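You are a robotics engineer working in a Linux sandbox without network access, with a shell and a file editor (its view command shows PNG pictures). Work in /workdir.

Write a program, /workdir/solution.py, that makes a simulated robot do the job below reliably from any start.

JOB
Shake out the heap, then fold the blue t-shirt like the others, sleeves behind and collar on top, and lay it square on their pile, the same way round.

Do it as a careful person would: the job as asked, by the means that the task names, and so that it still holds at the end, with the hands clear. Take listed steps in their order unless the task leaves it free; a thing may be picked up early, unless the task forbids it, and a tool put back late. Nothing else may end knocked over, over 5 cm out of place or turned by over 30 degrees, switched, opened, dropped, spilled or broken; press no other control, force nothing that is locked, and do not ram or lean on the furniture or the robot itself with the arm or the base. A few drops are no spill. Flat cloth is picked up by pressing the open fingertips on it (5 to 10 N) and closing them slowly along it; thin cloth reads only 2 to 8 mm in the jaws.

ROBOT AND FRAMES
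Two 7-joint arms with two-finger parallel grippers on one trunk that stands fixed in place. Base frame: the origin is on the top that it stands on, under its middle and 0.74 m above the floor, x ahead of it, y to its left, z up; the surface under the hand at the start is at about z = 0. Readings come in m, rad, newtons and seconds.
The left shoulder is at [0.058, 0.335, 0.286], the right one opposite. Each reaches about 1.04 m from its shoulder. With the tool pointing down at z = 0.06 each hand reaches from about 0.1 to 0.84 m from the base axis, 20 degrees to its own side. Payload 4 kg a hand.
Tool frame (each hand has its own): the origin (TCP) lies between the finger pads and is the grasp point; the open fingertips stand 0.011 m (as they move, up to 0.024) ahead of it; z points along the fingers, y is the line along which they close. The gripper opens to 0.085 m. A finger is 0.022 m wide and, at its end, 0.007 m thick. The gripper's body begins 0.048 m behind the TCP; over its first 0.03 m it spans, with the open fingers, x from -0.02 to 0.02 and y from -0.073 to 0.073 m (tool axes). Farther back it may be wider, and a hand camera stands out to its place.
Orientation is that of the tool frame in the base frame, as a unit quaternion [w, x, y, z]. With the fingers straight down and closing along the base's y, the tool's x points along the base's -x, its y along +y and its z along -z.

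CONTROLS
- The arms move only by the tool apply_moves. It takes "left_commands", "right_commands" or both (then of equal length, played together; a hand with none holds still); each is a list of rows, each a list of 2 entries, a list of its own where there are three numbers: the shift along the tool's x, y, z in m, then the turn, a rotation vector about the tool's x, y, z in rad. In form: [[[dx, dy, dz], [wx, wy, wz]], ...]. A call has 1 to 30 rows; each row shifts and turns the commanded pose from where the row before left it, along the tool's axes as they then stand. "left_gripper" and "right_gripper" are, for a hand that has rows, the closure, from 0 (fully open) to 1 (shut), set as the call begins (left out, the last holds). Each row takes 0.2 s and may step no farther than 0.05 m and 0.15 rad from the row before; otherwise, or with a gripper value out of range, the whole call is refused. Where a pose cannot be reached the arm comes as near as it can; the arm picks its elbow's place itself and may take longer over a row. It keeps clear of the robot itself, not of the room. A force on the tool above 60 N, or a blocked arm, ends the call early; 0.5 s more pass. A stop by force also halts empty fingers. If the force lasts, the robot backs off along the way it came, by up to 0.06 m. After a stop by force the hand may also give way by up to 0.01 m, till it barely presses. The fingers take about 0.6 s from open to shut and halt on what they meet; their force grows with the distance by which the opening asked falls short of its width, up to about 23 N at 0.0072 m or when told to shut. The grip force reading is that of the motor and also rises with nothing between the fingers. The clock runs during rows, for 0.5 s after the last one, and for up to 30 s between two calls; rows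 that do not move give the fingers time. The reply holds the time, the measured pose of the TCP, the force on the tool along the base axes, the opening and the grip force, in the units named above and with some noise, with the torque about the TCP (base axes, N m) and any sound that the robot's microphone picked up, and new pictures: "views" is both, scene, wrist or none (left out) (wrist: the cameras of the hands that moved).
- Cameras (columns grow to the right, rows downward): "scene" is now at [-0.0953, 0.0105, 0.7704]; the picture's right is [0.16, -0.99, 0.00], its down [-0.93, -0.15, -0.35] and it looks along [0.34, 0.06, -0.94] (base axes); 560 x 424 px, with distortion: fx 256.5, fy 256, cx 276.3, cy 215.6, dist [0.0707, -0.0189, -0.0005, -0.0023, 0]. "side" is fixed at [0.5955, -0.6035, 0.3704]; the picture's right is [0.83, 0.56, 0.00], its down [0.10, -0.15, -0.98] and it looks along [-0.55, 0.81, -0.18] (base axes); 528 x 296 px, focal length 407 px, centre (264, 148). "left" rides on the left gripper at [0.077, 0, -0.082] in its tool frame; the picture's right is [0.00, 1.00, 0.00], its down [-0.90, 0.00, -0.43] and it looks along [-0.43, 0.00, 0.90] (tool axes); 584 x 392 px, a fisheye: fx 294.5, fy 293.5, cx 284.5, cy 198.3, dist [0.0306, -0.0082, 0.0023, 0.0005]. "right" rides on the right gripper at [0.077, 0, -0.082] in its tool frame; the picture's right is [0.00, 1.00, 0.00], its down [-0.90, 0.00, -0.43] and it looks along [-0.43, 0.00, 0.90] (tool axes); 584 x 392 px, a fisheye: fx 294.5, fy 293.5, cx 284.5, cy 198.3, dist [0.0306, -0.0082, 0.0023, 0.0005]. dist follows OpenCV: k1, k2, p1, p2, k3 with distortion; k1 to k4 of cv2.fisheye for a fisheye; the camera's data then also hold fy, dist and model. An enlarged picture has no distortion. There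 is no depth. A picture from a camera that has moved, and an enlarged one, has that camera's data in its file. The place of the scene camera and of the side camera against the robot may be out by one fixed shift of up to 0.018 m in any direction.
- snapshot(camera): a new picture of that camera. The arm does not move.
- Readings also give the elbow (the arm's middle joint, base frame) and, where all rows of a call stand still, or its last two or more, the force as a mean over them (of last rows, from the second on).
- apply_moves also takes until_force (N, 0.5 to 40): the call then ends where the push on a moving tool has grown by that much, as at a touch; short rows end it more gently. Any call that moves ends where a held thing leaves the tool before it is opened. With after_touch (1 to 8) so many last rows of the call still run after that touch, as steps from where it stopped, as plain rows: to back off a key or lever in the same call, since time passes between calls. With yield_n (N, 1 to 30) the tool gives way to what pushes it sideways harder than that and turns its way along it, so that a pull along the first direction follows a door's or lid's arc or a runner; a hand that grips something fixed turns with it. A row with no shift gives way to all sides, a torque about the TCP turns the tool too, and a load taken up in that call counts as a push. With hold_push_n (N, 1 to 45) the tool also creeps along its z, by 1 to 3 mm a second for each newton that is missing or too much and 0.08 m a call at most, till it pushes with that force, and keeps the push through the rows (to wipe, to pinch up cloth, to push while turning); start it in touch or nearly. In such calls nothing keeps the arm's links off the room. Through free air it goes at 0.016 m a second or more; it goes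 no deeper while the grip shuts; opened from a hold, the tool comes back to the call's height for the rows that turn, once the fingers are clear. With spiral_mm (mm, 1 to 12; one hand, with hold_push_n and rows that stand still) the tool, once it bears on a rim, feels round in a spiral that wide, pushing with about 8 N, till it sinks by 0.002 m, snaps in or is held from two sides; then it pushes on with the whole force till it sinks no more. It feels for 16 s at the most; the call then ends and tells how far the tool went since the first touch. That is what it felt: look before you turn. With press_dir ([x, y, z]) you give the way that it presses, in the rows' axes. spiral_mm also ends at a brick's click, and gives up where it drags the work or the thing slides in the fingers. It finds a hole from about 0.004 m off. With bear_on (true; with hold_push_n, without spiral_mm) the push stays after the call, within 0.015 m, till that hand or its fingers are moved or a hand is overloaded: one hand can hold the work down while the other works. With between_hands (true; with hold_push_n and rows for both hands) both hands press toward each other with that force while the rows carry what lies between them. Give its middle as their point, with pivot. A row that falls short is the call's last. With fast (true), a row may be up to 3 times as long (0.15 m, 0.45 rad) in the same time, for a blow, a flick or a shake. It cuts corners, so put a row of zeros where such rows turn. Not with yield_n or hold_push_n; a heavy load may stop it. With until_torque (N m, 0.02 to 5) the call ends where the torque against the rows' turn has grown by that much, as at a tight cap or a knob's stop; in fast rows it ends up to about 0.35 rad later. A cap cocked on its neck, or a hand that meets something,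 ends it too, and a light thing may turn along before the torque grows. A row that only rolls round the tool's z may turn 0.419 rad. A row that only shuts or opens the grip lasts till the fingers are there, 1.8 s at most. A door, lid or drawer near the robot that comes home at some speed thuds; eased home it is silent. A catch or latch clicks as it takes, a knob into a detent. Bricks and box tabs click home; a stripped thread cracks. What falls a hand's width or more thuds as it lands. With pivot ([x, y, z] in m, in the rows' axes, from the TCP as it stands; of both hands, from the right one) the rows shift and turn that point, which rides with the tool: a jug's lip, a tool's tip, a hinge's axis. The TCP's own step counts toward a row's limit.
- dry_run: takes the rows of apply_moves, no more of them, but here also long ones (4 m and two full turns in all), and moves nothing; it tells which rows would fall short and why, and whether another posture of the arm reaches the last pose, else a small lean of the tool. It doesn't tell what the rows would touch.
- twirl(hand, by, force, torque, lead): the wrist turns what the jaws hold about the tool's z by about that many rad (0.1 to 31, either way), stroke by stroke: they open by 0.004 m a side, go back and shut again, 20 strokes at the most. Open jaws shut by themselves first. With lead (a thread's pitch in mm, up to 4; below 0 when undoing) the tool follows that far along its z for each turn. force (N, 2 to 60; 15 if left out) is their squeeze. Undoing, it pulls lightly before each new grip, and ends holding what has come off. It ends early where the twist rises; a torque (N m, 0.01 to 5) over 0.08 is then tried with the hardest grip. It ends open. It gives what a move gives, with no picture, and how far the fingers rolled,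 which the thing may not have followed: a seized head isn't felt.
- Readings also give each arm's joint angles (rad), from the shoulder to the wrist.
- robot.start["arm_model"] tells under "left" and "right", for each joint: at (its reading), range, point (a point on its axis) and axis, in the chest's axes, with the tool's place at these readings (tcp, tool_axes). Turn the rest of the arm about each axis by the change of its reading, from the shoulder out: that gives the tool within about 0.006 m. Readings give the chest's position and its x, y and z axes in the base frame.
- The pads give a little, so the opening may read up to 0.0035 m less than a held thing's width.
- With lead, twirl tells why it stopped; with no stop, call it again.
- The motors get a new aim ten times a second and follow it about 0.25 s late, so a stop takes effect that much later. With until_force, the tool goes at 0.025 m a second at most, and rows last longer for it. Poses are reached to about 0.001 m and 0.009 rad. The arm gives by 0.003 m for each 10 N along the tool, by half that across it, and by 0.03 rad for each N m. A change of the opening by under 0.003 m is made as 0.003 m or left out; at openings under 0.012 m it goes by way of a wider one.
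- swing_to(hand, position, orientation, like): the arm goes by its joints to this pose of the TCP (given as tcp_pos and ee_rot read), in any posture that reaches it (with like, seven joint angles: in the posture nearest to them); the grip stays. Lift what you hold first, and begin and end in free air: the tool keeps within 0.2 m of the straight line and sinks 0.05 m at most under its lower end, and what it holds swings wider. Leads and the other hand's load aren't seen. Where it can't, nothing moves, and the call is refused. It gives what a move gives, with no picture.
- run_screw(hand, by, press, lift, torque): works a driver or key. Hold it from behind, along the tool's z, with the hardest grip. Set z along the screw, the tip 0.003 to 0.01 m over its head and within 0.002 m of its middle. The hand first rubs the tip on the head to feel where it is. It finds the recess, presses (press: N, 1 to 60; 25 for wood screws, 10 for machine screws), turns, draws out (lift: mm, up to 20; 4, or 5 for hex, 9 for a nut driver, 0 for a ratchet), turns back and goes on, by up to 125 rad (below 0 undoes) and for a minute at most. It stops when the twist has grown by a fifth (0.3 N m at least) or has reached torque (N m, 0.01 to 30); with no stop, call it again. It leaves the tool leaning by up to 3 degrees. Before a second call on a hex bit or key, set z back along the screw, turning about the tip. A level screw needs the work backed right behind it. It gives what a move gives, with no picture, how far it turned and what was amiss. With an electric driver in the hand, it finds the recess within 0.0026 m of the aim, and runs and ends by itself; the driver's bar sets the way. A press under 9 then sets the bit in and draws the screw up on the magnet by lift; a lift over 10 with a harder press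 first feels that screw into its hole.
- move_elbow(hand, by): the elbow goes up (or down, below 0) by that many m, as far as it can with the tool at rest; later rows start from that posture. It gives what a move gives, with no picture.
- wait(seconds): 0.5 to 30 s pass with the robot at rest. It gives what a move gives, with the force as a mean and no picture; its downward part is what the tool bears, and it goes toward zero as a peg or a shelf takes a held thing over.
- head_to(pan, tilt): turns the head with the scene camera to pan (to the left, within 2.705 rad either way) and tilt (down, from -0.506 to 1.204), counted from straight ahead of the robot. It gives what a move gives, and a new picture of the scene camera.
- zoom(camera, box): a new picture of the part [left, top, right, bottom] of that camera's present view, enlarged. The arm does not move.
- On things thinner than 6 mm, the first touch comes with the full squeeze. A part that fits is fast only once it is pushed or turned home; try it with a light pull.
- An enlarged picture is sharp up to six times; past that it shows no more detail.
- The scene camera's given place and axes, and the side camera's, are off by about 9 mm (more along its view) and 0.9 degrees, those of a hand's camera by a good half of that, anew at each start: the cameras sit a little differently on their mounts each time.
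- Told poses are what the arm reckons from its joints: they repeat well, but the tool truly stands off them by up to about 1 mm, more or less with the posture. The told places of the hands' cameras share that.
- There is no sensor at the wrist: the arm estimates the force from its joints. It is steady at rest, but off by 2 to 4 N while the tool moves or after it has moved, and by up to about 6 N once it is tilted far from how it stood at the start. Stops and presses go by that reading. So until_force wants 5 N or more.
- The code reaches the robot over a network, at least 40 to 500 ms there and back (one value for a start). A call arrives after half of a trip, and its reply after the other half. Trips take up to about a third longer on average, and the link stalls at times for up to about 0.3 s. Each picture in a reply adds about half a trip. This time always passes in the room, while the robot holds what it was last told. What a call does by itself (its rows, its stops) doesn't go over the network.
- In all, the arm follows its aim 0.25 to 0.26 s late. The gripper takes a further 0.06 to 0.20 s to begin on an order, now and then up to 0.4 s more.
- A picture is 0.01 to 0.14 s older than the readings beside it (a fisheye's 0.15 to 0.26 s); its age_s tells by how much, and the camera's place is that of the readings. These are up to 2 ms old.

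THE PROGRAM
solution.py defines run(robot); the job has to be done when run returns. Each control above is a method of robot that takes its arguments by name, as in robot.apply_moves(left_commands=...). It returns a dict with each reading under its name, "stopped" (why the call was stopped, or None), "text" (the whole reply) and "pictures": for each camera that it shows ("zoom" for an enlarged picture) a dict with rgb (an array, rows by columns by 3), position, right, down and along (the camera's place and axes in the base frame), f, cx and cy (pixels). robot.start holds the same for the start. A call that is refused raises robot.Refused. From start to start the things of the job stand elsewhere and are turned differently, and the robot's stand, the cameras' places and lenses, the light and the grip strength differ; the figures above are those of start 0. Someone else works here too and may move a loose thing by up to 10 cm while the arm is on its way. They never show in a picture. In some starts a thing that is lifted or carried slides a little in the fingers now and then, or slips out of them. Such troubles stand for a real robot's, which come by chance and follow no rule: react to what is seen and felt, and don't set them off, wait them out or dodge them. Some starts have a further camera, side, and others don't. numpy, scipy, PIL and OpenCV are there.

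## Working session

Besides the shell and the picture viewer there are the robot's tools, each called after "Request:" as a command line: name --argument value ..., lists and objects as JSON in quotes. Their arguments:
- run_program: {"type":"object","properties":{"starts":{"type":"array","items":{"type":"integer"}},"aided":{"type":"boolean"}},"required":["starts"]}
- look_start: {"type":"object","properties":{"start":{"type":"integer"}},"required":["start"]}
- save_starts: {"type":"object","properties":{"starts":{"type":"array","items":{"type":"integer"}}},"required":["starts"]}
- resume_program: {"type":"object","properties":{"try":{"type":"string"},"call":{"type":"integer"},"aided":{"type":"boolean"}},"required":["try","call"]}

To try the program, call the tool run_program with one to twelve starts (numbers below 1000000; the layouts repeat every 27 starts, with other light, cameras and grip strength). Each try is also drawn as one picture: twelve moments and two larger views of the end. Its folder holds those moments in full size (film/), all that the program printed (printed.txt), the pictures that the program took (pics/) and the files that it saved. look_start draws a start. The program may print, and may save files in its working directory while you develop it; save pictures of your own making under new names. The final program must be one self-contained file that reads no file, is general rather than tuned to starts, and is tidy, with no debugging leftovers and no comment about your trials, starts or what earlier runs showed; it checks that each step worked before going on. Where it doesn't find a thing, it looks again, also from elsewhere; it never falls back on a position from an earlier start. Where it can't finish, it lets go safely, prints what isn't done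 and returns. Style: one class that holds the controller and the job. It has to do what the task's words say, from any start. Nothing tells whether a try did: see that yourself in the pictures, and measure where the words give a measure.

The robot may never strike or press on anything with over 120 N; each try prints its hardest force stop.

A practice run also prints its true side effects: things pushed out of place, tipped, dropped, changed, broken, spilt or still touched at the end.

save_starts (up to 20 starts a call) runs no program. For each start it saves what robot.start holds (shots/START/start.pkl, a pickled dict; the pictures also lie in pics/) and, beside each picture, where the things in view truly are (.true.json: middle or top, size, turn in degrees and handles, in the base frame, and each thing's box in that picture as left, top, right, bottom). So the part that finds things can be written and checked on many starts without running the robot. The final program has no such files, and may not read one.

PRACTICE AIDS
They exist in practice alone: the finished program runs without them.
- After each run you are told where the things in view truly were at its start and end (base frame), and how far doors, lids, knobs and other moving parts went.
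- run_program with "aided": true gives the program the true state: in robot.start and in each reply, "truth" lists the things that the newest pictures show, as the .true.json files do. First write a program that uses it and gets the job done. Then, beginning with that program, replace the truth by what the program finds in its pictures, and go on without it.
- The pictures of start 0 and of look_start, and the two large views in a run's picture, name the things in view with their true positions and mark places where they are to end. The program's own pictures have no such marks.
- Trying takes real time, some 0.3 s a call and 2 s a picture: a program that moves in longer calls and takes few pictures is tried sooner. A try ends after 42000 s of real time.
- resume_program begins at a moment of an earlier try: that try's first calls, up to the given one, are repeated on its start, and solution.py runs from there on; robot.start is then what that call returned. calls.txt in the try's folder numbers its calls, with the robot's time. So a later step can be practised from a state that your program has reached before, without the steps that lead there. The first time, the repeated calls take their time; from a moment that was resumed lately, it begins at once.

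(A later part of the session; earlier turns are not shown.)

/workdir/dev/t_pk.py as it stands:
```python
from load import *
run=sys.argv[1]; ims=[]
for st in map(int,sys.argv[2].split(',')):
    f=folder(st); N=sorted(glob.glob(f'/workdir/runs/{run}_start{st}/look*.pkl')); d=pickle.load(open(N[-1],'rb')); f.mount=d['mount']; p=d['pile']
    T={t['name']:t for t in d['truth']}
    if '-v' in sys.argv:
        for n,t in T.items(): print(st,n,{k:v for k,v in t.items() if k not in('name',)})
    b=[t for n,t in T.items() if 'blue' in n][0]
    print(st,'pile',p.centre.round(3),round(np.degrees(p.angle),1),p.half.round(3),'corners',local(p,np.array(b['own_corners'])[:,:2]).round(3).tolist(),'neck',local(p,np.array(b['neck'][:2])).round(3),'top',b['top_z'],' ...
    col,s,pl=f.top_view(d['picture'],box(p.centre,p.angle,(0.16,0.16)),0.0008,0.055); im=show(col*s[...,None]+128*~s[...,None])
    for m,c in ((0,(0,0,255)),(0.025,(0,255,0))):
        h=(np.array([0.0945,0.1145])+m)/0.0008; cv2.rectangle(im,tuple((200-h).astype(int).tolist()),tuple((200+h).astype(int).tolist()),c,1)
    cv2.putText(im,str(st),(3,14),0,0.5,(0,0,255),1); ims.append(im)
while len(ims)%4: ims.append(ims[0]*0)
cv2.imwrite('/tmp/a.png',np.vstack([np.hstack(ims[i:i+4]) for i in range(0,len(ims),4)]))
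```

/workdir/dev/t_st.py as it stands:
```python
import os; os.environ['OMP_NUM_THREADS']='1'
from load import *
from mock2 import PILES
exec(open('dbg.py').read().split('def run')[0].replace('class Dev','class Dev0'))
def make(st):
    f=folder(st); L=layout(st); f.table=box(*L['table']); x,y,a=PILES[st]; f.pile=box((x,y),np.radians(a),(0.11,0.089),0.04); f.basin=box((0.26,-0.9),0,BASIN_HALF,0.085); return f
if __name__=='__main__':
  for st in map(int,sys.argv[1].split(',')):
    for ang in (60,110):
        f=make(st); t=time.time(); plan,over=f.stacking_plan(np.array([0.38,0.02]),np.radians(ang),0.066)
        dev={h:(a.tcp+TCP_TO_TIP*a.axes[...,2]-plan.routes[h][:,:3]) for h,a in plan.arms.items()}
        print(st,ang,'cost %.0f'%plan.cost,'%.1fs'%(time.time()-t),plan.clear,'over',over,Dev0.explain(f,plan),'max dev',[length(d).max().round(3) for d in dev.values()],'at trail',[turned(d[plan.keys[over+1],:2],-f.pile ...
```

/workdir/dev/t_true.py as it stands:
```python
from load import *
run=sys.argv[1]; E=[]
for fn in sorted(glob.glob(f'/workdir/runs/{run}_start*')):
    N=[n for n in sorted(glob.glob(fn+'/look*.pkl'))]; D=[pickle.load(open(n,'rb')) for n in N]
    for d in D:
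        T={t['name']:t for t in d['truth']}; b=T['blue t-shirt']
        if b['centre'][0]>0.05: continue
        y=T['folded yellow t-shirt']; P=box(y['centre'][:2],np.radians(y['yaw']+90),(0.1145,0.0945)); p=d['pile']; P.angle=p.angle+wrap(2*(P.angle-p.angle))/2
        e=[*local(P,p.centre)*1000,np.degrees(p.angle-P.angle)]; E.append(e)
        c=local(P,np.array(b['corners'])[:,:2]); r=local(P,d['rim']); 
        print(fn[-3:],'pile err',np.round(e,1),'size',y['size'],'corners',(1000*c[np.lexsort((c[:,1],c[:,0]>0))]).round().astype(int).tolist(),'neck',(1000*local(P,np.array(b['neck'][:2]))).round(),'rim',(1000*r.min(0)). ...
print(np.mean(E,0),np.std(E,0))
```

Request:
run_program --starts '[223,229,233,234,240,242,235,222,237,220,224,230]' --aided true

```text
start 223: the program ran to its end; ended at 420 s after 167 calls; force stops 0; side effects: none; picture: runs/022_start223/film.png
truly, at the start (base frame, m): blue t-shirt middle [0.26, -0.214, 0.033], its own corners (two of the hem, then the upper outer ends) [[0.31, -0.268, 0.002], [0.261, -0.226, 0.002], [0.299, -0.116, 0.001], [0.244, -0.31, 0.001]], the middle of its top edge [0.209, -0.139, 0.002], 20% lying open; washing basin middle [0.613, -0.278, 0.043], turned -55.0 degrees
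truly, at the end (base frame, m): blue t-shirt middle [-0.144, 0.15, 0.058], its own corners (two of the hem, then the upper outer ends) [[-0.063, 0.214, 0.049], [-0.074, 0.151, 0.066], [-0.104, 0.14, 0.058], [-0.108, 0.172, 0.046]], the middle of its top edge [-0.043, 0.191, 0.043], 28% lying open; washing basin middle [0.613, -0.277, 0.043], turned -54.0 degrees
['basin', '0.18/25/0.32/99', 'ends', '0.67/13/0.84/3', 'hem', '0.99/2/0.99/2', 'tuck', '0.78/1/1.02/7', 'tuck', '0.56/2/1.07/6', '[0.444 0.18 ]', 'stack', 'on pile True [-0.126 -0.102] [0.101 0.087] look 6', 'basin', 'basin']
real 6533 clock 419.2

start 229: the program ran to its end; ended at 408 s after 170 calls; force stops 0; side effects: none; picture: runs/022_start229/film.png
truly, at the start (base frame, m): blue t-shirt middle [0.172, -0.104, 0.033], its own corners (two of the hem, then the upper outer ends) [[0.121, -0.051, 0.002], [0.17, -0.092, 0.002], [0.133, -0.202, 0.001], [0.187, -0.008, 0.001]], the middle of its top edge [0.223, -0.179, 0.002], 20% lying open; washing basin middle [0.501, -0.187, 0.043], turned -58.0 degrees
truly, at the end (base frame, m): blue t-shirt middle [-0.267, 0.237, 0.056], its own corners (two of the hem, then the upper outer ends) [[-0.193, 0.308, 0.059], [-0.16, 0.231, 0.055], [-0.215, 0.238, 0.058], [-0.241, 0.26, 0.046]], the middle of its top edge [-0.165, 0.278, 0.043], 28% lying open
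['basin', '0.19/99/0.00/99', 'ends', '0.67/14/0.84/3', 'hem', '1.00/2/1.00/2', 'tuck', '0.78/1/1.02/7', 'tuck', '0.56/2/1.07/6', '[0.441 0.18 ]', 'stack', 'on pile True [-0.123 -0.102] [0.099 0.094] look 6', 'basin', 'basin']
real 6864 clock 407.4

start 233: the program ran to its end; ended at 400 s after 168 calls; force stops 0; side effects: none; picture: runs/022_start233/film.png
truly, at the start (base frame, m): blue t-shirt middle [0.242, -0.104, 0.033], its own corners (two of the hem, then the upper outer ends) [[0.192, -0.051, 0.002], [0.241, -0.092, 0.002], [0.203, -0.202, 0.001], [0.258, -0.008, 0.001]], the middle of its top edge [0.294, -0.179, 0.002], 20% lying open; washing basin middle [0.573, -0.176, 0.043], turned -34.0 degrees
truly, at the end (base frame, m): blue t-shirt middle [-0.1, 0.168, 0.058], its own corners (two of the hem, then the upper outer ends) [[-0.042, 0.252, 0.054], [0.004, 0.139, 0.052], [-0.038, 0.168, 0.066], [-0.078, 0.207, 0.047]], the middle of its top edge [-0.007, 0.236, 0.044], 28% lying open
['basin', '0.19/99/0.00/99', 'ends', '0.67/13/0.84/2', 'hem', '0.98/2/0.98/2', 'tuck', '0.75/2/0.99/7', 'tuck', '0.55/2/1.05/5', '[0.438 0.18 ]', 'stack', 'on pile True [-0.124 -0.108] [0.106 0.087] look 6', 'basin', 'basin']
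real 6773 clock 399.6

start 234: the program ran to its end; ended at 361 s after 166 calls; force stops 0; side effects: none; picture: runs/022_start234/film.png
truly, at the start (base frame, m): blue t-shirt middle [0.224, -0.108, 0.033], its own corners (two of the hem, then the upper outer ends) [[0.275, -0.161, 0.002], [0.226, -0.12, 0.002], [0.263, -0.01, 0.001], [0.209, -0.204, 0.001]], the middle of its top edge [0.173, -0.033, 0.002], 20% lying open; washing basin middle [0.572, -0.17, 0.043], turned -40.0 degrees
truly, at the end (base frame, m): blue t-shirt middle [-0.166, 0.225, 0.057], its own corners (two of the hem, then the upper outer ends) [[-0.13, 0.309, 0.059], [-0.078, 0.27, 0.058], [-0.138, 0.261, 0.047], [-0.154, 0.283, 0.062]], the middle of its top edge [-0.089, 0.301, 0.043], 27% lying open
['basin', '0.19/28/0.48/99', 'ends', '0.67/14/0.85/3', 'hem', '0.99/3/1.00/3', 'tuck', '0.78/2/1.02/7', 'tuck', '0.53/2/1.02/6', '[0.444 0.171]', 'stack', 'on pile True [-0.122 -0.109] [0.098 0.085] look 6', 'basin', 'basin']
real 6275 clock 360.9

start 240: the program ran to its end; ended at 453 s after 167 calls; force stops 0; side effects: none; picture: runs/022_start240/film.png
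truly, at the start (base frame, m): blue t-shirt middle [0.295, -0.179, 0.033], its own corners (two of the hem, then the upper outer ends) [[0.346, -0.232, 0.002], [0.297, -0.191, 0.002], [0.334, -0.081, 0.001], [0.28, -0.275, 0.001]], the middle of its top edge [0.244, -0.104, 0.002], 20% lying open; washing basin middle [0.636, -0.237, 0.043], turned -55.0 degrees
truly, at the end (base frame, m): blue t-shirt middle [-0.116, 0.161, 0.056], its own corners (two of the hem, then the upper outer ends) [[-0.045, 0.223, 0.06], [-0.005, 0.152, 0.057], [-0.094, 0.196, 0.055], [-0.07, 0.16, 0.046]], the middle of its top edge [-0.012, 0.195, 0.045], 27% lying open
['basin', '0.19/27/0.33/99', 'ends', '0.67/16/1.36/2', 'hem', '1.00/2/1.00/2', 'tuck', '0.78/2/1.02/7', 'tuck', '0.55/2/1.06/6', '[0.444 0.174]', 'stack', 'on pile True [-0.126 -0.099] [0.096 0.097] look 6', 'basin', 'basin']
real 7091 clock 452.1

start 242: the program ran to its end; ended at 536 s after 227 calls; force stops 0; side effects: none; picture: runs/022_start242/film.png
truly, at the start (base frame, m): blue t-shirt middle [0.189, -0.143, 0.033], its own corners (two of the hem, then the upper outer ends) [[0.24, -0.197, 0.002], [0.191, -0.155, 0.002], [0.228, -0.046, 0.001], [0.174, -0.239, 0.001]], the middle of its top edge [0.138, -0.068, 0.002], 20% lying open; washing basin middle [0.542, -0.204, 0.043], turned -44.0 degrees
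truly, at the end (base frame, m): blue t-shirt middle [-0.188, 0.127, 0.057], its own corners (two of the hem, then the upper outer ends) [[-0.175, 0.213, 0.051], [-0.111, 0.202, 0.054], [-0.153, 0.157, 0.053], [-0.167, 0.155, 0.055]], the middle of its top edge [-0.138, 0.226, 0.044], 28% lying open
['basin', '0.18/28/0.46/99', 'ends', '0.29/99/0.00/11', 'ends', '0.27/99/0.00/9', 'shoulders', '0.45/99/0.00/3', 'hem', '0.99/2/0.99/1', 'tuck', '0.76/2/1.00/11', 'tuck', '0.54/2/1.04/6', '[0.444 0.174]', 'stack', 'on pile True [-0.128 -0.099] [0.095 0.091] look 8', 'basin', 'basin']
real 8681 clock 535.8

start 235: the program ran to its end; ended at 384 s after 168 calls; force stops 0; side effects: none; picture: runs/022_start235/film.png
truly, at the start (base frame, m): blue t-shirt middle [0.245, 0.048, 0.033], its own corners (two of the hem, then the upper outer ends) [[0.171, 0.05, 0.002], [0.235, 0.055, 0.002], [0.286, -0.049, 0.001], [0.188, 0.126, 0.001]], the middle of its top edge [0.334, 0.031, 0.002], 20% lying open; washing basin middle [0.526, 0.241, 0.043], turned 10.0 degrees
truly, at the end (base frame, m): blue t-shirt middle [-0.201, 0.108, 0.056], its own corners (two of the hem, then the upper outer ends) [[-0.278, 0.176, 0.057], [-0.161, 0.202, 0.059], [-0.183, 0.17, 0.057], [-0.228, 0.148, 0.048]], the middle of its top edge [-0.245, 0.21, 0.043], 28% lying open; washing basin middle [0.529, 0.244, 0.043], turned 11.0 degrees
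['basin', '0.19/99/0.00/99', 'ends', '0.66/15/1.35/2', 'hem', '0.98/2/0.98/2', 'tuck', '0.76/3/1.00/7', 'tuck', '0.55/2/1.05/5', '[0.438 0.177]', 'stack', 'on pile True [-0.123 -0.102] [0.099 0.094] look 6', 'basin', 'basin']
real 6758 clock 383.7

start 222: the program ran to its end; ended at 380 s after 168 calls; force stops 0; side effects: none; picture: runs/022_start222/film.png
truly, at the start (base frame, m): blue t-shirt middle [0.154, -0.179, 0.033], its own corners (two of the hem, then the upper outer ends) [[0.204, -0.232, 0.002], [0.155, -0.191, 0.002], [0.193, -0.081, 0.001], [0.138, -0.275, 0.001]], the middle of its top edge [0.102, -0.104, 0.002], 20% lying open; washing basin middle [0.512, -0.25, 0.043], turned -35.0 degrees
truly, at the end (base frame, m): blue t-shirt middle [-0.268, 0.152, 0.058], its own corners (two of the hem, then the upper outer ends) [[-0.213, 0.255, 0.054], [-0.177, 0.149, 0.05], [-0.219, 0.138, 0.059], [-0.239, 0.165, 0.055]], the middle of its top edge [-0.177, 0.213, 0.043], 26% lying open; washing basin middle [0.509, -0.25, 0.043], turned -35.0 degrees
['basin', '0.19/99/0.00/99', 'ends', '0.66/17/1.11/3', 'hem', '0.97/2/0.97/3', 'tuck', '0.76/2/0.99/7', 'tuck', '0.55/2/1.06/6', '[0.441 0.18 ]', 'stack', 'on pile True [-0.132 -0.102] [0.099 0.09 ] look 6', 'basin', 'basin']
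real 6396 clock 380.1

start 237: the program ran to its end; ended at 411 s after 167 calls; force stops 0; side effects: none; picture: runs/022_start237/film.png
truly, at the start (base frame, m): blue t-shirt middle [0.242, 0.037, 0.033], its own corners (two of the hem, then the upper outer ends) [[0.192, 0.091, 0.002], [0.241, 0.049, 0.002], [0.203, -0.06, 0.001], [0.258, 0.133, 0.001]], the middle of its top edge [0.294, -0.038, 0.002], 20% lying open; washing basin middle [0.57, -0.024, 0.043], turned -48.0 degrees
truly, at the end (base frame, m): blue t-shirt middle [-0.094, 0.444, 0.055], its own corners (two of the hem, then the upper outer ends) [[-0.103, 0.564, 0.046], [0.026, 0.494, 0.03], [-0.064, 0.478, 0.047], [-0.093, 0.494, 0.048]], the middle of its top edge [-0.045, 0.543, 0.043], 28% lying open
['basin', '0.19/99/0.00/99', 'ends', '0.67/13/0.85/2', 'hem', '0.98/2/0.98/1', 'tuck', '0.76/2/0.99/7', 'tuck', '0.55/2/1.04/6', '[0.435 0.18 ]', 'stack', 'on pile False [-0.122 -0.118] [0.101 0.087] look 6', 'basin', 'basin']
real 6810 clock 410.7

start 220: the program ran to its end; ended at 432 s after 170 calls; force stops 0; side effects: none; picture: runs/022_start220/film.png
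truly, at the start (base frame, m): blue t-shirt middle [0.242, 0.037, 0.033], its own corners (two of the hem, then the upper outer ends) [[0.192, 0.091, 0.002], [0.241, 0.049, 0.002], [0.203, -0.06, 0.001], [0.258, 0.133, 0.001]], the middle of its top edge [0.294, -0.038, 0.002], 20% lying open; washing basin middle [0.563, -0.027, 0.043], turned -42.0 degrees
truly, at the end (base frame, m): blue t-shirt middle [-0.114, 0.451, 0.056], its own corners (two of the hem, then the upper outer ends) [[-0.029, 0.515, 0.05], [-0.022, 0.45, 0.054], [-0.052, 0.454, 0.049], [-0.083, 0.468, 0.051]], the middle of its top edge [-0.012, 0.49, 0.043], 28% lying open
['basin', '0.20/99/0.00/99', 'ends', '0.69/13/0.86/3', 'hem', '0.99/1/0.99/2', 'tuck', '0.77/2/1.01/11', 'tuck', '0.55/2/1.05/6', '[0.438 0.18 ]', 'stack', 'on pile True [-0.117 -0.092] [0.108 0.099] look 6', 'basin', 'basin']
real 6912 clock 431.8

start 224: the program ran to its end; ended at 385 s after 169 calls; force stops 0; side effects: none; picture: runs/022_start224/film.png
truly, at the start (base frame, m): blue t-shirt middle [0.224, 0.033, 0.033], its own corners (two of the hem, then the upper outer ends) [[0.275, -0.02, 0.002], [0.226, 0.021, 0.002], [0.263, 0.131, 0.001], [0.209, -0.063, 0.001]], the middle of its top edge [0.173, 0.109, 0.002], 20% lying open; washing basin middle [0.572, -0.043, 0.043], turned -55.0 degrees
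truly, at the end (base frame, m): blue t-shirt middle [-0.144, 0.46, 0.055], its own corners (two of the hem, then the upper outer ends) [[-0.138, 0.575, 0.052], [-0.053, 0.509, 0.052], [-0.112, 0.504, 0.048], [-0.145, 0.524, 0.052]], the middle of its top edge [-0.081, 0.551, 0.044], 29% lying open
['basin', '0.19/99/0.00/99', 'ends', '0.66/15/0.85/3', 'hem', '0.97/2/0.97/2', 'tuck', '0.77/2/1.01/12', 'tuck', '0.56/2/1.06/5', '[0.444 0.18 ]', 'stack', 'on pile True [-0.114 -0.116] [0.109 0.095] look 6', 'basin', 'basin']
real 6471 clock 384.9

start 230: the program ran to its end; ended at 502 s after 190 calls; force stops 0; side effects: none; picture: runs/022_start230/film.png
truly, at the start (base frame, m): blue t-shirt middle [0.224, 0.033, 0.033], its own corners (two of the hem, then the upper outer ends) [[0.275, -0.02, 0.002], [0.226, 0.021, 0.002], [0.263, 0.131, 0.001], [0.209, -0.063, 0.001]], the middle of its top edge [0.173, 0.109, 0.002], 20% lying open; washing basin middle [0.588, -0.06, 0.043], turned -47.0 degrees
truly, at the end (base frame, m): blue t-shirt middle [-0.135, 0.411, 0.055], its own corners (two of the hem, then the upper outer ends) [[-0.171, 0.507, 0.065], [-0.036, 0.495, 0.05], [-0.104, 0.452, 0.048], [-0.149, 0.466, 0.047]], the middle of its top edge [-0.109, 0.515, 0.044], 29% lying open
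['basin', '0.19/99/0.00/99', 'ends', '0.64/16/1.34/3', 'shoulders', '0.68/14/0.86/4', 'hem', '1.00/3/1.00/2', 'tuck', '0.76/2/1.00/7', 'tuck', '0.55/2/1.05/6', '[0.444 0.174]', 'stack', 'on pile False [-0.119 -0.114] [0.099 0.103] look 7', 'basin', 'basin']
real 8078 clock 501.6
```

```bash
cd /workdir/dev; export OMP_NUM_THREADS=1; python3 t_pk.py 022 223,229,233,234,240,242,235,222,237,220,224,230 >/dev/null; python3 t_true.py 022 2>&1 | sed 's/size \[0.189, 0.229, 0.021\] //'; python3 t_neat.py 022 2>&1 | cut -c1-112; grep -ah "PLAN.*stacking\|DENSE stacking" /workdir/runs/022_start{223,229,233,234,240,242,235,222,237,220,224,230}/log.txt | paste - - | cut -c1-200
```

```text
220 pile err [ 2.2  2.5 -0.5] corners [[-112, -78], [-104, 93], [96, -81], [89, 101]] neck [98. 15.] rim [-114.  -89.] [110. 101.] top 0.082
222 pile err [ 4.2 -0.7  0. ] corners [[-125, -82], [-111, 89], [69, -102], [89, 79]] neck [ 82. -17.] rim [-127. -103.] [103.  90.] top 0.084
223 pile err [-0.2 -4.4  0.5] corners [[-119, -93], [-111, 84], [80, -103], [82, 86]] neck [89. -8.] rim [-125. -105.] [100.  83.] top 0.082
224 pile err [ 4.7  0.7 -0.5] corners [[-111, -76], [-100, 89], [81, -115], [88, 103]] neck [102.  -1.] rim [-109. -116.] [114.  95.] top 0.078
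229 pile err [1.7 2.  0.5] corners [[-114, -83], [-108, 92], [80, -96], [88, 89]] neck [90. -9.] rim [-121.  -99.] [101.  95.] top 0.08
230 pile err [ 0.6 -1.7 -0.5] corners [[-114, -84], [-110, 82], [81, -107], [77, 105]] neck [93. -5.] rim [-118. -116.] [100. 101.] top 0.085
233 pile err [ 0.4 -1.7  0. ] corners [[-114, -85], [-99, 86], [87, -99], [91, 84]] neck [ 99. -12.] rim [-123. -109.] [106.  86.] top 0.083
234 pile err [-0.4  0.1  0. ] corners [[-117, -78], [-109, 85], [81, -103], [88, 80]] neck [ 90. -18.] rim [-122. -109.] [98. 85.] top 0.082
235 pile err [-0.4 -0.9 -0. ] corners [[-118, -79], [-109, 89], [83, -101], [80, 95]] neck [93. -1.] rim [-123. -103.] [98. 93.] top 0.079
237 pile err [ 0.2 -8.3 -1. ] corners [[-112, -88], [-108, 78], [72, -121], [84, 89]] neck [ 94. -17.] rim [-122. -127.] [102.  77.] top 0.079
240 pile err [-0.4 -0.3  0. ] corners [[-120, -83], [-109, 84], [76, -99], [78, 93]] neck [ 88. -11.] rim [-127. -100.] [95. 97.] top 0.078
242 pile err [-1.1 -0.6 -0.5] corners [[-124, -80], [-113, 88], [71, -103], [83, 86]] neck [ 87. -10.] rim [-130. -100.] [94. 91.] top 0.084
[ 0.96891259 -1.10931743 -0.16666667] [1.80133385 2.76949579 0.42491829]
022 220 over [-7  4  2 -2] size [-4  2] body [210. 186.] turn 0 out 11 side 4 bare 129 emb [-41.   9.] true [[-1
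022 222 over [-16  -4  17   8] size [1 4] body [210. 180.] turn -6 out 10 side 5 bare 24 emb [-57.  -2.] true [[
022 223 over [-14  -7  11   7] size [-3  0] body [213. 180.] turn -2 out 9 side 5 bare 106 emb [-53.  -4.] true 
022 224 over [-5  1 -1 22] size [-6 22] body [207. 189.] turn -2 out 16 side 16 bare 194 emb [-45.  -2.] true [[
022 229 over [-15   0   9   7] size [-6  7] body [210. 180.] turn -4 out 13 side 7 bare 116 emb [-53.  -1.] true
022 230 over [-16   9   4  19] size [-11  28] body [207. 189.] turn -2 out 17 side 17 bare 192 emb [-46.  -0.] t
022 233 over [-9 -7  9 13] size [0 6] body [213. 180.] turn -2 out 11 side 11 bare 0 emb [-45.  -4.] true [[-114
022 234 over [-16 -10   7  14] size [-9  4] body [210. 180.] turn -2 out 10 side 9 bare 18 emb [-50.  -6.] true 
022 235 over [-16   0   8   8] size [-7  8] body [210. 186.] turn 0 out 8 side 7 bare 0 emb [-51.  -0.] true [[-
022 237 over [-14  -8   7  23] size [-6 16] body [207. 180.] turn -4 out 14 side 14 bare 174 emb [-42.  -7.] tru
022 240 over [-19   3  12   5] size [-7  7] body [210. 186.] turn -2 out 8 side 8 bare 134 emb [-56.  -2.] true 
022 242 over [-19  -3  14   5] size [-6  2] body [210. 183.] turn -2 out 9 side 5 bare 21 emb [-56.  -5.] true [
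  PLAN cost 110 strain 19.9 handicap 0 stacking_plan of 6 4.7s clear {'rlean': '51@19', 'rtoe': '11@16', 'arms': '3@3', 'smooth': 23}	  DENSE stacking_plan -0.035 5 21
  PLAN cost 73 strain 15.5 handicap 0 stacking_plan of 6 4.7s clear {'rlean': '42@18', 'smooth': 17}	  DENSE stacking_plan 0.008 19 20
  PLAN cost 60 strain 12.4 handicap 0 stacking_plan of 6 4.5s clear {'rlean': '29@17', 'smooth': 15}	  DENSE stacking_plan 0.009 3 19
  PLAN cost 51 strain 10.1 handicap 0 stacking_plan of 6 3.1s clear {'rlean': '23@18', 'smooth': 18}	  DENSE stacking_plan 0.003 5 20
  PLAN cost 79 strain 17.0 handicap 0 stacking_plan of 6 4.5s clear {'rlean': '43@19', 'rtoe': '6@18', 'smooth': 17}	  DENSE stacking_plan 0.01 3 21
  PLAN cost 68 strain 13.3 handicap 0 stacking_plan of 6 3.3s clear {'rlean': '30@18', 'arms': '5@3', 'smooth': 17}	  DENSE stacking_plan -0.005 5 20
  PLAN cost 54 strain 11.4 handicap 0 stacking_plan of 6 5.6s clear {'llean': '7@17', 'rlean': '13@17', 'smooth': 18}	  DENSE stacking_plan 0.007 18 19
  PLAN cost 95 strain 22.9 handicap 0 stacking_plan of 6 4.9s clear {'rlean': '57@18', 'smooth': 20}	  DENSE stacking_plan -0.002 5 20
  PLAN cost 119 strain 27.6 handicap 0 stacking_plan of 6 5.4s clear {'ltoe': '8@11', 'rpos': '6@10', 'rlean': '9@10', 'rtoe': '45@12', 'arms': '5@12', 'smooth': 24}	  DENSE stacking_plan 0.001 13 19
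  PLAN cost 61 strain 14.9 handicap 0 stacking_plan of 6 7.0s clear {'rpos': '5@13', 'rlean': '6@12', 'rtoe': '5@13', 'arms': '3@13', 'smooth': 21}	  DENSE stacking_plan 0.006 13 21
  PLAN cost 62 strain 12.3 handicap 0 stacking_plan of 6 5.0s clear {'ltoe': '7@13', 'rlean': '7@12', 'rtoe': '8@13', 'smooth': 23}	  DENSE stacking_plan 0.006 12 21
  PLAN cost 110 strain 25.3 handicap 0 stacking_plan of 6 5.5s clear {'ltoe': '18@13', 'rpos': '4@12', 'rlean': '8@12', 'rtoe': '34@13', 'arms': '4@13', 'smooth': 24}	  DENSE stacking_plan 0.005 13 21
```

View /tmp/a.png

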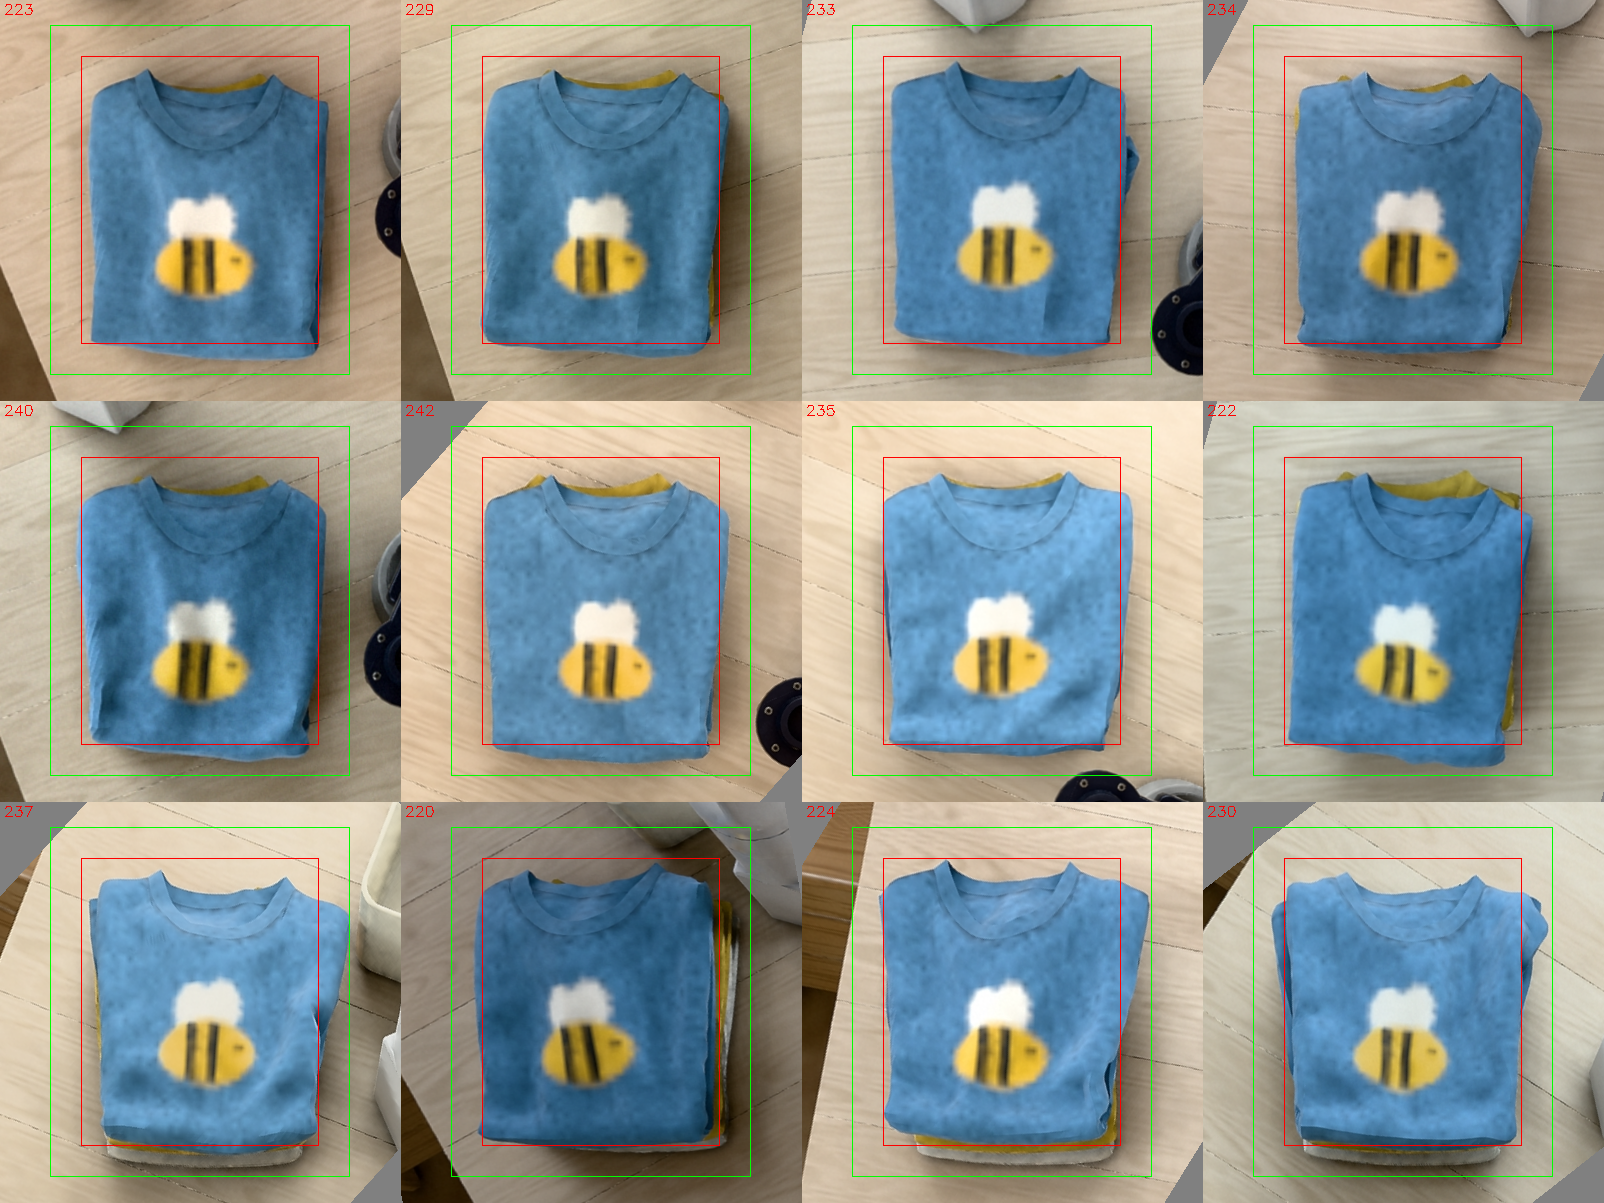

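```bash
cd /workdir/dev; export OMP_NUM_THREADS=1; cat t_bench.py t_show.py t_trail.py; sed -n 1,14p t_stack3.py; awk '/STEP stack/{p=1} p' /workdir/runs/022_start223/log.txt | cut -c1-200 | sed -n 7,48p
```

```text
from t_st import *
from multiprocessing import Pool
HALF=float(sys.argv[1]); V=eval(sys.argv[2]) if len(sys.argv)>2 else {}
CASES=[(st,a) for st in (8,10,12,21,0,4,19,3,9,13) for a in (75,124)]
def dense_gap(f,plan):
    J={h:np.concatenate([np.linspace(p,q,5,endpoint=False) for p,q in zip(a.joints,a.joints[1:])]) for h,a in plan.arms.items()}
    B=[f.posture(h,J[h]).balls for h in HANDS]; D=(length(B[0][:,:,None]-B[1][:,None])-ARM_RADII[:,None]-ARM_RADII).min((1,2))
    return round(float(D.min()),3),int(np.searchsorted(plan.keys,D.argmin()/5))
def one(c):
    f=make(c[0]); globals().update(V); t=time.time(); plan,over=f.stacking_plan(np.array([0.39,0.0]),np.radians(c[1]),HALF)
    k=plan.keys[4]; cam=[round(float(SIDE[h]*plan.arms[h].axes[k,:2,0]@unit(np.radians(c[1]+90)))) for h in HANDS]
    line=plan.routes['left'][:,:2]-plan.routes['right'][:,:2]; N=len(line); line/=length(line)[:,None]
    roll=np.array([SIDE[h]*-(plan.arms[h].axes[:N,:2,2]*line).sum(1) for h in HANDS]); d=roll-roll[:,k:k+1]; r=lambda x:np.round(x,2).tolist()
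    jump=max(np.abs(np.diff(a.joints[plan.keys[2]:plan.keys[-3]+1],axis=0)).max() for a in plan.arms.values())
    return round(plan.cost),'%.0fs'%(time.time()-t),dense_gap(f,plan),cam,r(roll[:,k]),'top',r(d[:,plan.keys[5]]),'min',r(d[:,plan.keys[5]:plan.keys[over+1]].min(1)),'touch',r(d[:,plan.keys[over+1]]),'dev',[(1000*turned((a.tcp[i]+TCP_TO_TIP*a.axes[i,:,2]-plan.routes[h][i,:3])[:2],-f.pile.angle)).round().astype(int).tolist() for i in [plan.keys[over+1]] for h,a in plan.arms.items()],'over',over,Dev0.explain(f,plan)
if __name__=='__main__':
    t=time.time(); R=Pool(2).map(one,CASES)
    for c,r in zip(CASES,R): print(c,*r)
    print('sum',sum(r[0] for r in R),'%.0fs'%(time.time()-t))
from t_st import *
st,ang,half=int(sys.argv[1]),float(sys.argv[2]),float(sys.argv[3]); f=make(st); vars(f).update(eval(sys.argv[4]) if len(sys.argv)>4 else {})
plan,over=f.stacking_plan(np.array([0.39,0.0]),np.radians(ang),half); N=len(plan.routes['left']); r=lambda x,n=2:np.round(x,n).tolist()
print('cost',round(plan.cost),'over',over,'pile',f.pile.centre,round(np.degrees(f.pile.angle)))
for i in range(plan.keys[over-2],min(plan.keys[over+10]+1,len(plan.arms['left'].tcp))):
    B=[plan.arms[h].balls[i] for h in HANDS]; D=length(B[0][:,None]-B[1])-ARM_RADII[:,None]-ARM_RADII; s=''
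    for h in HANDS:
        a=plan.arms[h]; tip=a.tcp[i]+TCP_TO_TIP*a.axes[i,:,2]
        s+=' %s %s lean %s yaw %.2f j %s'%(h[0],r(np.r_[local(f.pile,tip[:2]),tip[2]],3),r(turned(-a.axes[i,:2,2],-f.pile.angle)),wrap(2*(bearing(a.axes[i,:,1])-f.pile.angle))/2,r(a.joints[i],1))
    print(plan.keys.index(i)-over if i in plan.keys else ' ','gap %.3f'%D.min(),s)
from load import *
import re
run=sys.argv[1]
for d_ in sorted(glob.glob(f'/workdir/runs/{run}_start*')):
    st=int(d_.split('start')[-1]); L=open(d_+'/log.txt').read().split('\n')
    if len(sys.argv)>2 and str(st) not in sys.argv[2]: continue
    idx=[i for i,l in enumerate(L) if 'STEP stack' in l]
    if not idx: continue
    p=pickle.load(open(sorted(glob.glob(d_+'/look*.pkl'))[-1],'rb'))['pile']; print(st,L[0][:80],'pile',p.centre.round(2),round(np.degrees(p.angle)))
    tips={}; lean={}
    for l in L[idx[0]:]:
        if 'ONPILE' in l: break
        m=re.match(r'\s+([lr]) tip (\[.*?\]) yaw/lean (\[.*?\])',l)
        if m: tips[m[1]]=np.array(eval(m[2])); lean[m[1]]=turned(eval(m[3])[1:],-p.angle)
        if l.startswith('     T ') and len(tips)==2:
            c,n,_,_=eval(l[7:]); P=np.array(c+[n]); q=lambda x:str((1000*np.r_[local(p,x[:2]),x[2]]).round().astype(int).tolist()).replace(' ','')
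            if length(tips['l'][:2]-p.centre)<0.2: print('   ',q(tips['l']),q(tips['r']),lean['l'].round(2),lean['r'].round(2),'hem',q(P[0]),q(P[1]),'sl',q(P[2]),q(P[3]),'neck',q(P[4]))
from t_stack import *
V=eval(sys.argv[2])
for st,a,m in eval(sys.argv[1]):
    f=dev(st); vars(f).update(V)
    p,over=f.stacking_plan(np.array(m),np.radians(a),0.074); print(st,over,p.keys,p.cost,f.explain(p))
    r,l=p.arms['right'],p.arms['left']
    for k in range(p.keys[over-3],p.keys[over+6]+1):
        g=length(r.balls[k,:18,None]-f.body[:,:3])-ARM_RADII[:18,None]-f.body[:,3]; i,j=np.unravel_index(g.argmin(),g.shape)
        g2=length(r.balls[k,:,None]-l.balls[k])-ARM_RADII[:,None]-ARM_RADII; i2,j2=np.unravel_index(g2.argmin(),g2.shape)
        print(k,p.routes['right'][k,:4].round(2),(r.tcp[k]+0.024*r.axes[k,:,2]-p.routes['right'][k,:3]).round(3),r.joints[k].round(1),'wr',r.points[k,5].round(2),'cam',r.axes[k,:,0].round(1),'body %.3f'%g.min(),i,f.body[j,:3].round(2),'arm %.3f'%g2.min(),i2,j2,'l',l.joints[k].round(1))
  PLAN cost 110 strain 19.9 handicap 0 stacking_plan of 6 4.7s clear {'rlean': '51@19', 'rtoe': '11@16', 'arms': '3@3', 'smooth': 23}
  DENSE stacking_plan -0.035 5 21
130 swing_to[] swing<set_out<pinch clock 319.6 real 35/4865 
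     l tip [0.3304, 0.5402, 0.2298] yaw/lean [1.45, -0.01, -0.11] F [-0.8, 2.2, 0.1] gap 0.02 0.1 [-0.1, 0.1, 0.5, 2.0, 0.0, 1.0, 2.3]
131 swing_to[] swing<set_out<pinch clock 330.8 real 31/4896 
     r tip [0.3302, -0.5397, 0.2297] yaw/lean [4.93, 0.02, 0.04] F [-1.3, 1.0, -0.7] gap 0.0196 0.1 [-0.3, 0.1, 0.4, 1.9, -0.0, 1.1, 2.5]
132 apply_moves[17] follow<follow<set_out clock 335.7 real 14/4911 
     l tip [0.2462, -0.1167, 0.1897] yaw/lean [-0.22, -0.04, 0.02] F [-1.1, 0.8, 0.8] gap 0.0601 0.0 [1.1, 0.5, -0.2, 1.5, 0.1, 1.1, 2.1]
     r tip [0.46, -0.2002, 0.1892] yaw/lean [5.97, 0.04, -0.02] F [0.1, -0.5, 0.2] gap 0.0595 0.0 [0.2, 0.4, -0.1, 1.7, -0.0, 1.1, 2.5]
133 apply_moves[6] follow<follow<pinch clock 338.3 real 8/4919 
     l tip [0.3083, -0.1905, 0.1527] yaw/lean [0.51, -0.1, -0.11] F [-0.5, 1.1, 0.3] gap 0.0601 0.1 [1.2, 0.8, 0.0, 1.1, 0.1, 1.3, 1.4]
     r tip [0.4006, -0.1277, 0.1515] yaw/lean [6.57, 0.07, 0.16] F [-1.4, -0.7, 1.1] gap 0.0595 0.1 [0.5, 0.5, -0.2, 1.7, 0.2, 1.1, 2.6]
134 apply_moves[3] follow<follow<pinch clock 339.7 real 6/4925 
     l tip [0.3091, -0.1904, 0.0426] yaw/lean [0.59, -0.14, -0.09] F [-1.3, 0.6, 0.6] gap 0.0601 0.1 [1.3, 0.9, 0.1, 1.3, 0.1, 1.0, 1.3]
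     r tip [0.4004, -0.1286, 0.0416] yaw/lean [6.76, 0.17, 0.09] F [0.3, -0.7, -0.5] gap 0.0595 0.1 [0.3, 0.7, -0.3, 1.8, 0.2, 0.9, 2.9]
135 apply_moves[2] follow<follow<pinch clock 341.0 real 15/4940 
     l tip [0.3091, -0.1895, 0.0045] yaw/lean [0.62, -0.14, -0.1] F [-0.2, 3.0, 1.5] gap 0.0601 0.1 [1.3, 1.0, 0.1, 1.3, 0.1, 0.9, 1.3]
     r tip [0.4012, -0.1273, 0.0049] yaw/lean [6.79, 0.16, 0.1] F [1.5, -0.4, 0.3] gap 0.0595 0.0 [0.3, 0.8, -0.4, 1.8, 0.3, 0.8, 2.8]
     T ([[0.436, -0.363, 0.007], [0.493, -0.315, 0.002], [0.336, -0.035, 0.001], [0.224, -0.097, 0.001]], [0.232, 0.02, 0.002], 0.53, 0.024)
136 apply_moves[3] pinch<stack<attempt clock 342.4 real 46/4986 
     l tip [0.3097, -0.1895, 0.0007] yaw/lean [0.62, -0.14, -0.1] F [-0.5, 2.8, 4.2] gap 0.0605 1.2 [1.3, 1.0, 0.1, 1.3, 0.1, 0.9, 1.3]
     r tip [0.4009, -0.1274, 0.0003] yaw/lean [6.79, 0.16, 0.09] F [2.1, -1.0, 6.3] gap 0.0601 0.9 [0.3, 0.8, -0.4, 1.8, 0.3, 0.8, 2.8]
     T ([[0.436, -0.363, 0.007], [0.494, -0.315, 0.002], [0.337, -0.035, 0.001], [0.224, -0.098, 0.002]], [0.232, 0.02, 0.002], 0.53, 0.023)
137 apply_moves[4] pinch<stack<attempt clock 344.4 real 108/5095 
     l tip [0.2951, -0.1672, 0.0057] yaw/lean [0.62, -0.14, -0.09] F [-0.3, 0.5, 11.4] gap 0.0081 16.0 [1.3, 0.9, 0.1, 1.4, 0.1, 0.9, 1.2]
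     r tip [0.3843, -0.1016, 0.0052] yaw/lean [6.8, 0.16, 0.1] F [-0.4, -0.7, 11.8] gap 0.0072 21.9 [0.4, 0.8, -0.4, 1.8, 0.3, 0.8, 2.7]
     T ([[0.414, -0.313, 0.007], [0.472, -0.259, 0.002], [0.335, -0.03, 0.001], [0.223, -0.097, 0.002]], [0.23, 0.021, 0.002], 0.46, 0.035)
138 apply_moves[7] follow<follow<stack clock 347.3 real 207/5301 
     l tip [0.2495, -0.1015, 0.1211] yaw/lean [0.6, -0.18, -0.21] F [-0.3, 0.0, 0.4] gap 0.0072 13.3 [1.4, 0.7, 0.1, 1.5, 0.2, 1.1, 1.2]
     r tip [0.3417, -0.0431, 0.1238] yaw/lean [6.85, 0.29, 0.07] F [-0.3, 0.1, 0.0] gap 0.0068 21.3 [0.4, 0.7, -0.5, 1.6, 0.2, 1.2, 2.8]
     T ([[0.335, -0.192, 0.005], [0.381, -0.148, 0.002], [0.336, -0.037, 0.001], [0.254, -0.098, 0.003]], [0.229, 0.029, 0.002], 0.29, 0.152)
139 apply_moves[7] follow<follow<stack clock 350.0 real 145/5447 
     l tip [0.2075, -0.0417, 0.2631] yaw/lean [0.58, -0.38, -0.1] F [0.9, 0.8, -0.9] gap 0.0072 13.3 [1.6, 0.3, 0.1, 1.7, 0.4, 1.3, 0.9]
     r tip [0.3006, 0.0193, 0.2652] yaw/lean [6.85, 0.32, 0.18] F [-0.5, -1.7, -1.2] gap 0.0068 21.5 [0.6, 0.6, -0.6, 1.2, 0.1, 1.7, 2.6]
     T ([[0.247, -0.044, 0.078], [0.283, -0.032, 0.093], [0.271, -0.014, 0.131], [0.264, -0.033, 0.142]], [0.222, 0.032, 0.077], 0.12, 0.292)
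  MISS 0.007 drift 0.17 {'left': [1.7, 0.3, 0.2, 1.7, 0.4, 1.3, 1.0], 'right': [0.7, 0.6, -0.4, 1.2, 0.0, 1.7, 2.7]}
140 apply_moves[9] follow<follow<stack clock 352.8 real 156/5603 
     l tip [0.1355, 0.1147, 0.2694] yaw/lean [-0.22, -0.42, -0.11] F [1.4, 1.5, 0.7] gap 0.0072 13.2 [1.7, -0.1, -0.1, 2.1, 0.4, 1.4, 1.5]
     r tip [0.2421, 0.0881, 0.27] yaw/lean [6.04, 0.37, -0.01] F [-1.8, -0.9, -0.8] gap 0.0068 21.2 [0.7, 0.6, -0.4, 1.3, -0.1, 1.5, 1.8]
     T ([[0.164, 0.095, 0.081], [0.198, 0.067, 0.096], [0.199, 0.087, 0.135], [0.18, 0.086, 0.148]], [0.192, 0.163, 0.085], 0.12, 0.298)
141 apply_moves[9] follow<follow<stack clock 355.6 real 153/5755 
     l tip [-0.0485, 0.1825, 0.269] yaw/lean [-0.45, -0.35, 0.06] F [0.9, 0.3, 1.5] gap 0.0072 13.2 [2.1, -0.1, -0.5, 2.0, 0.2, 1.4, 1.0]
```

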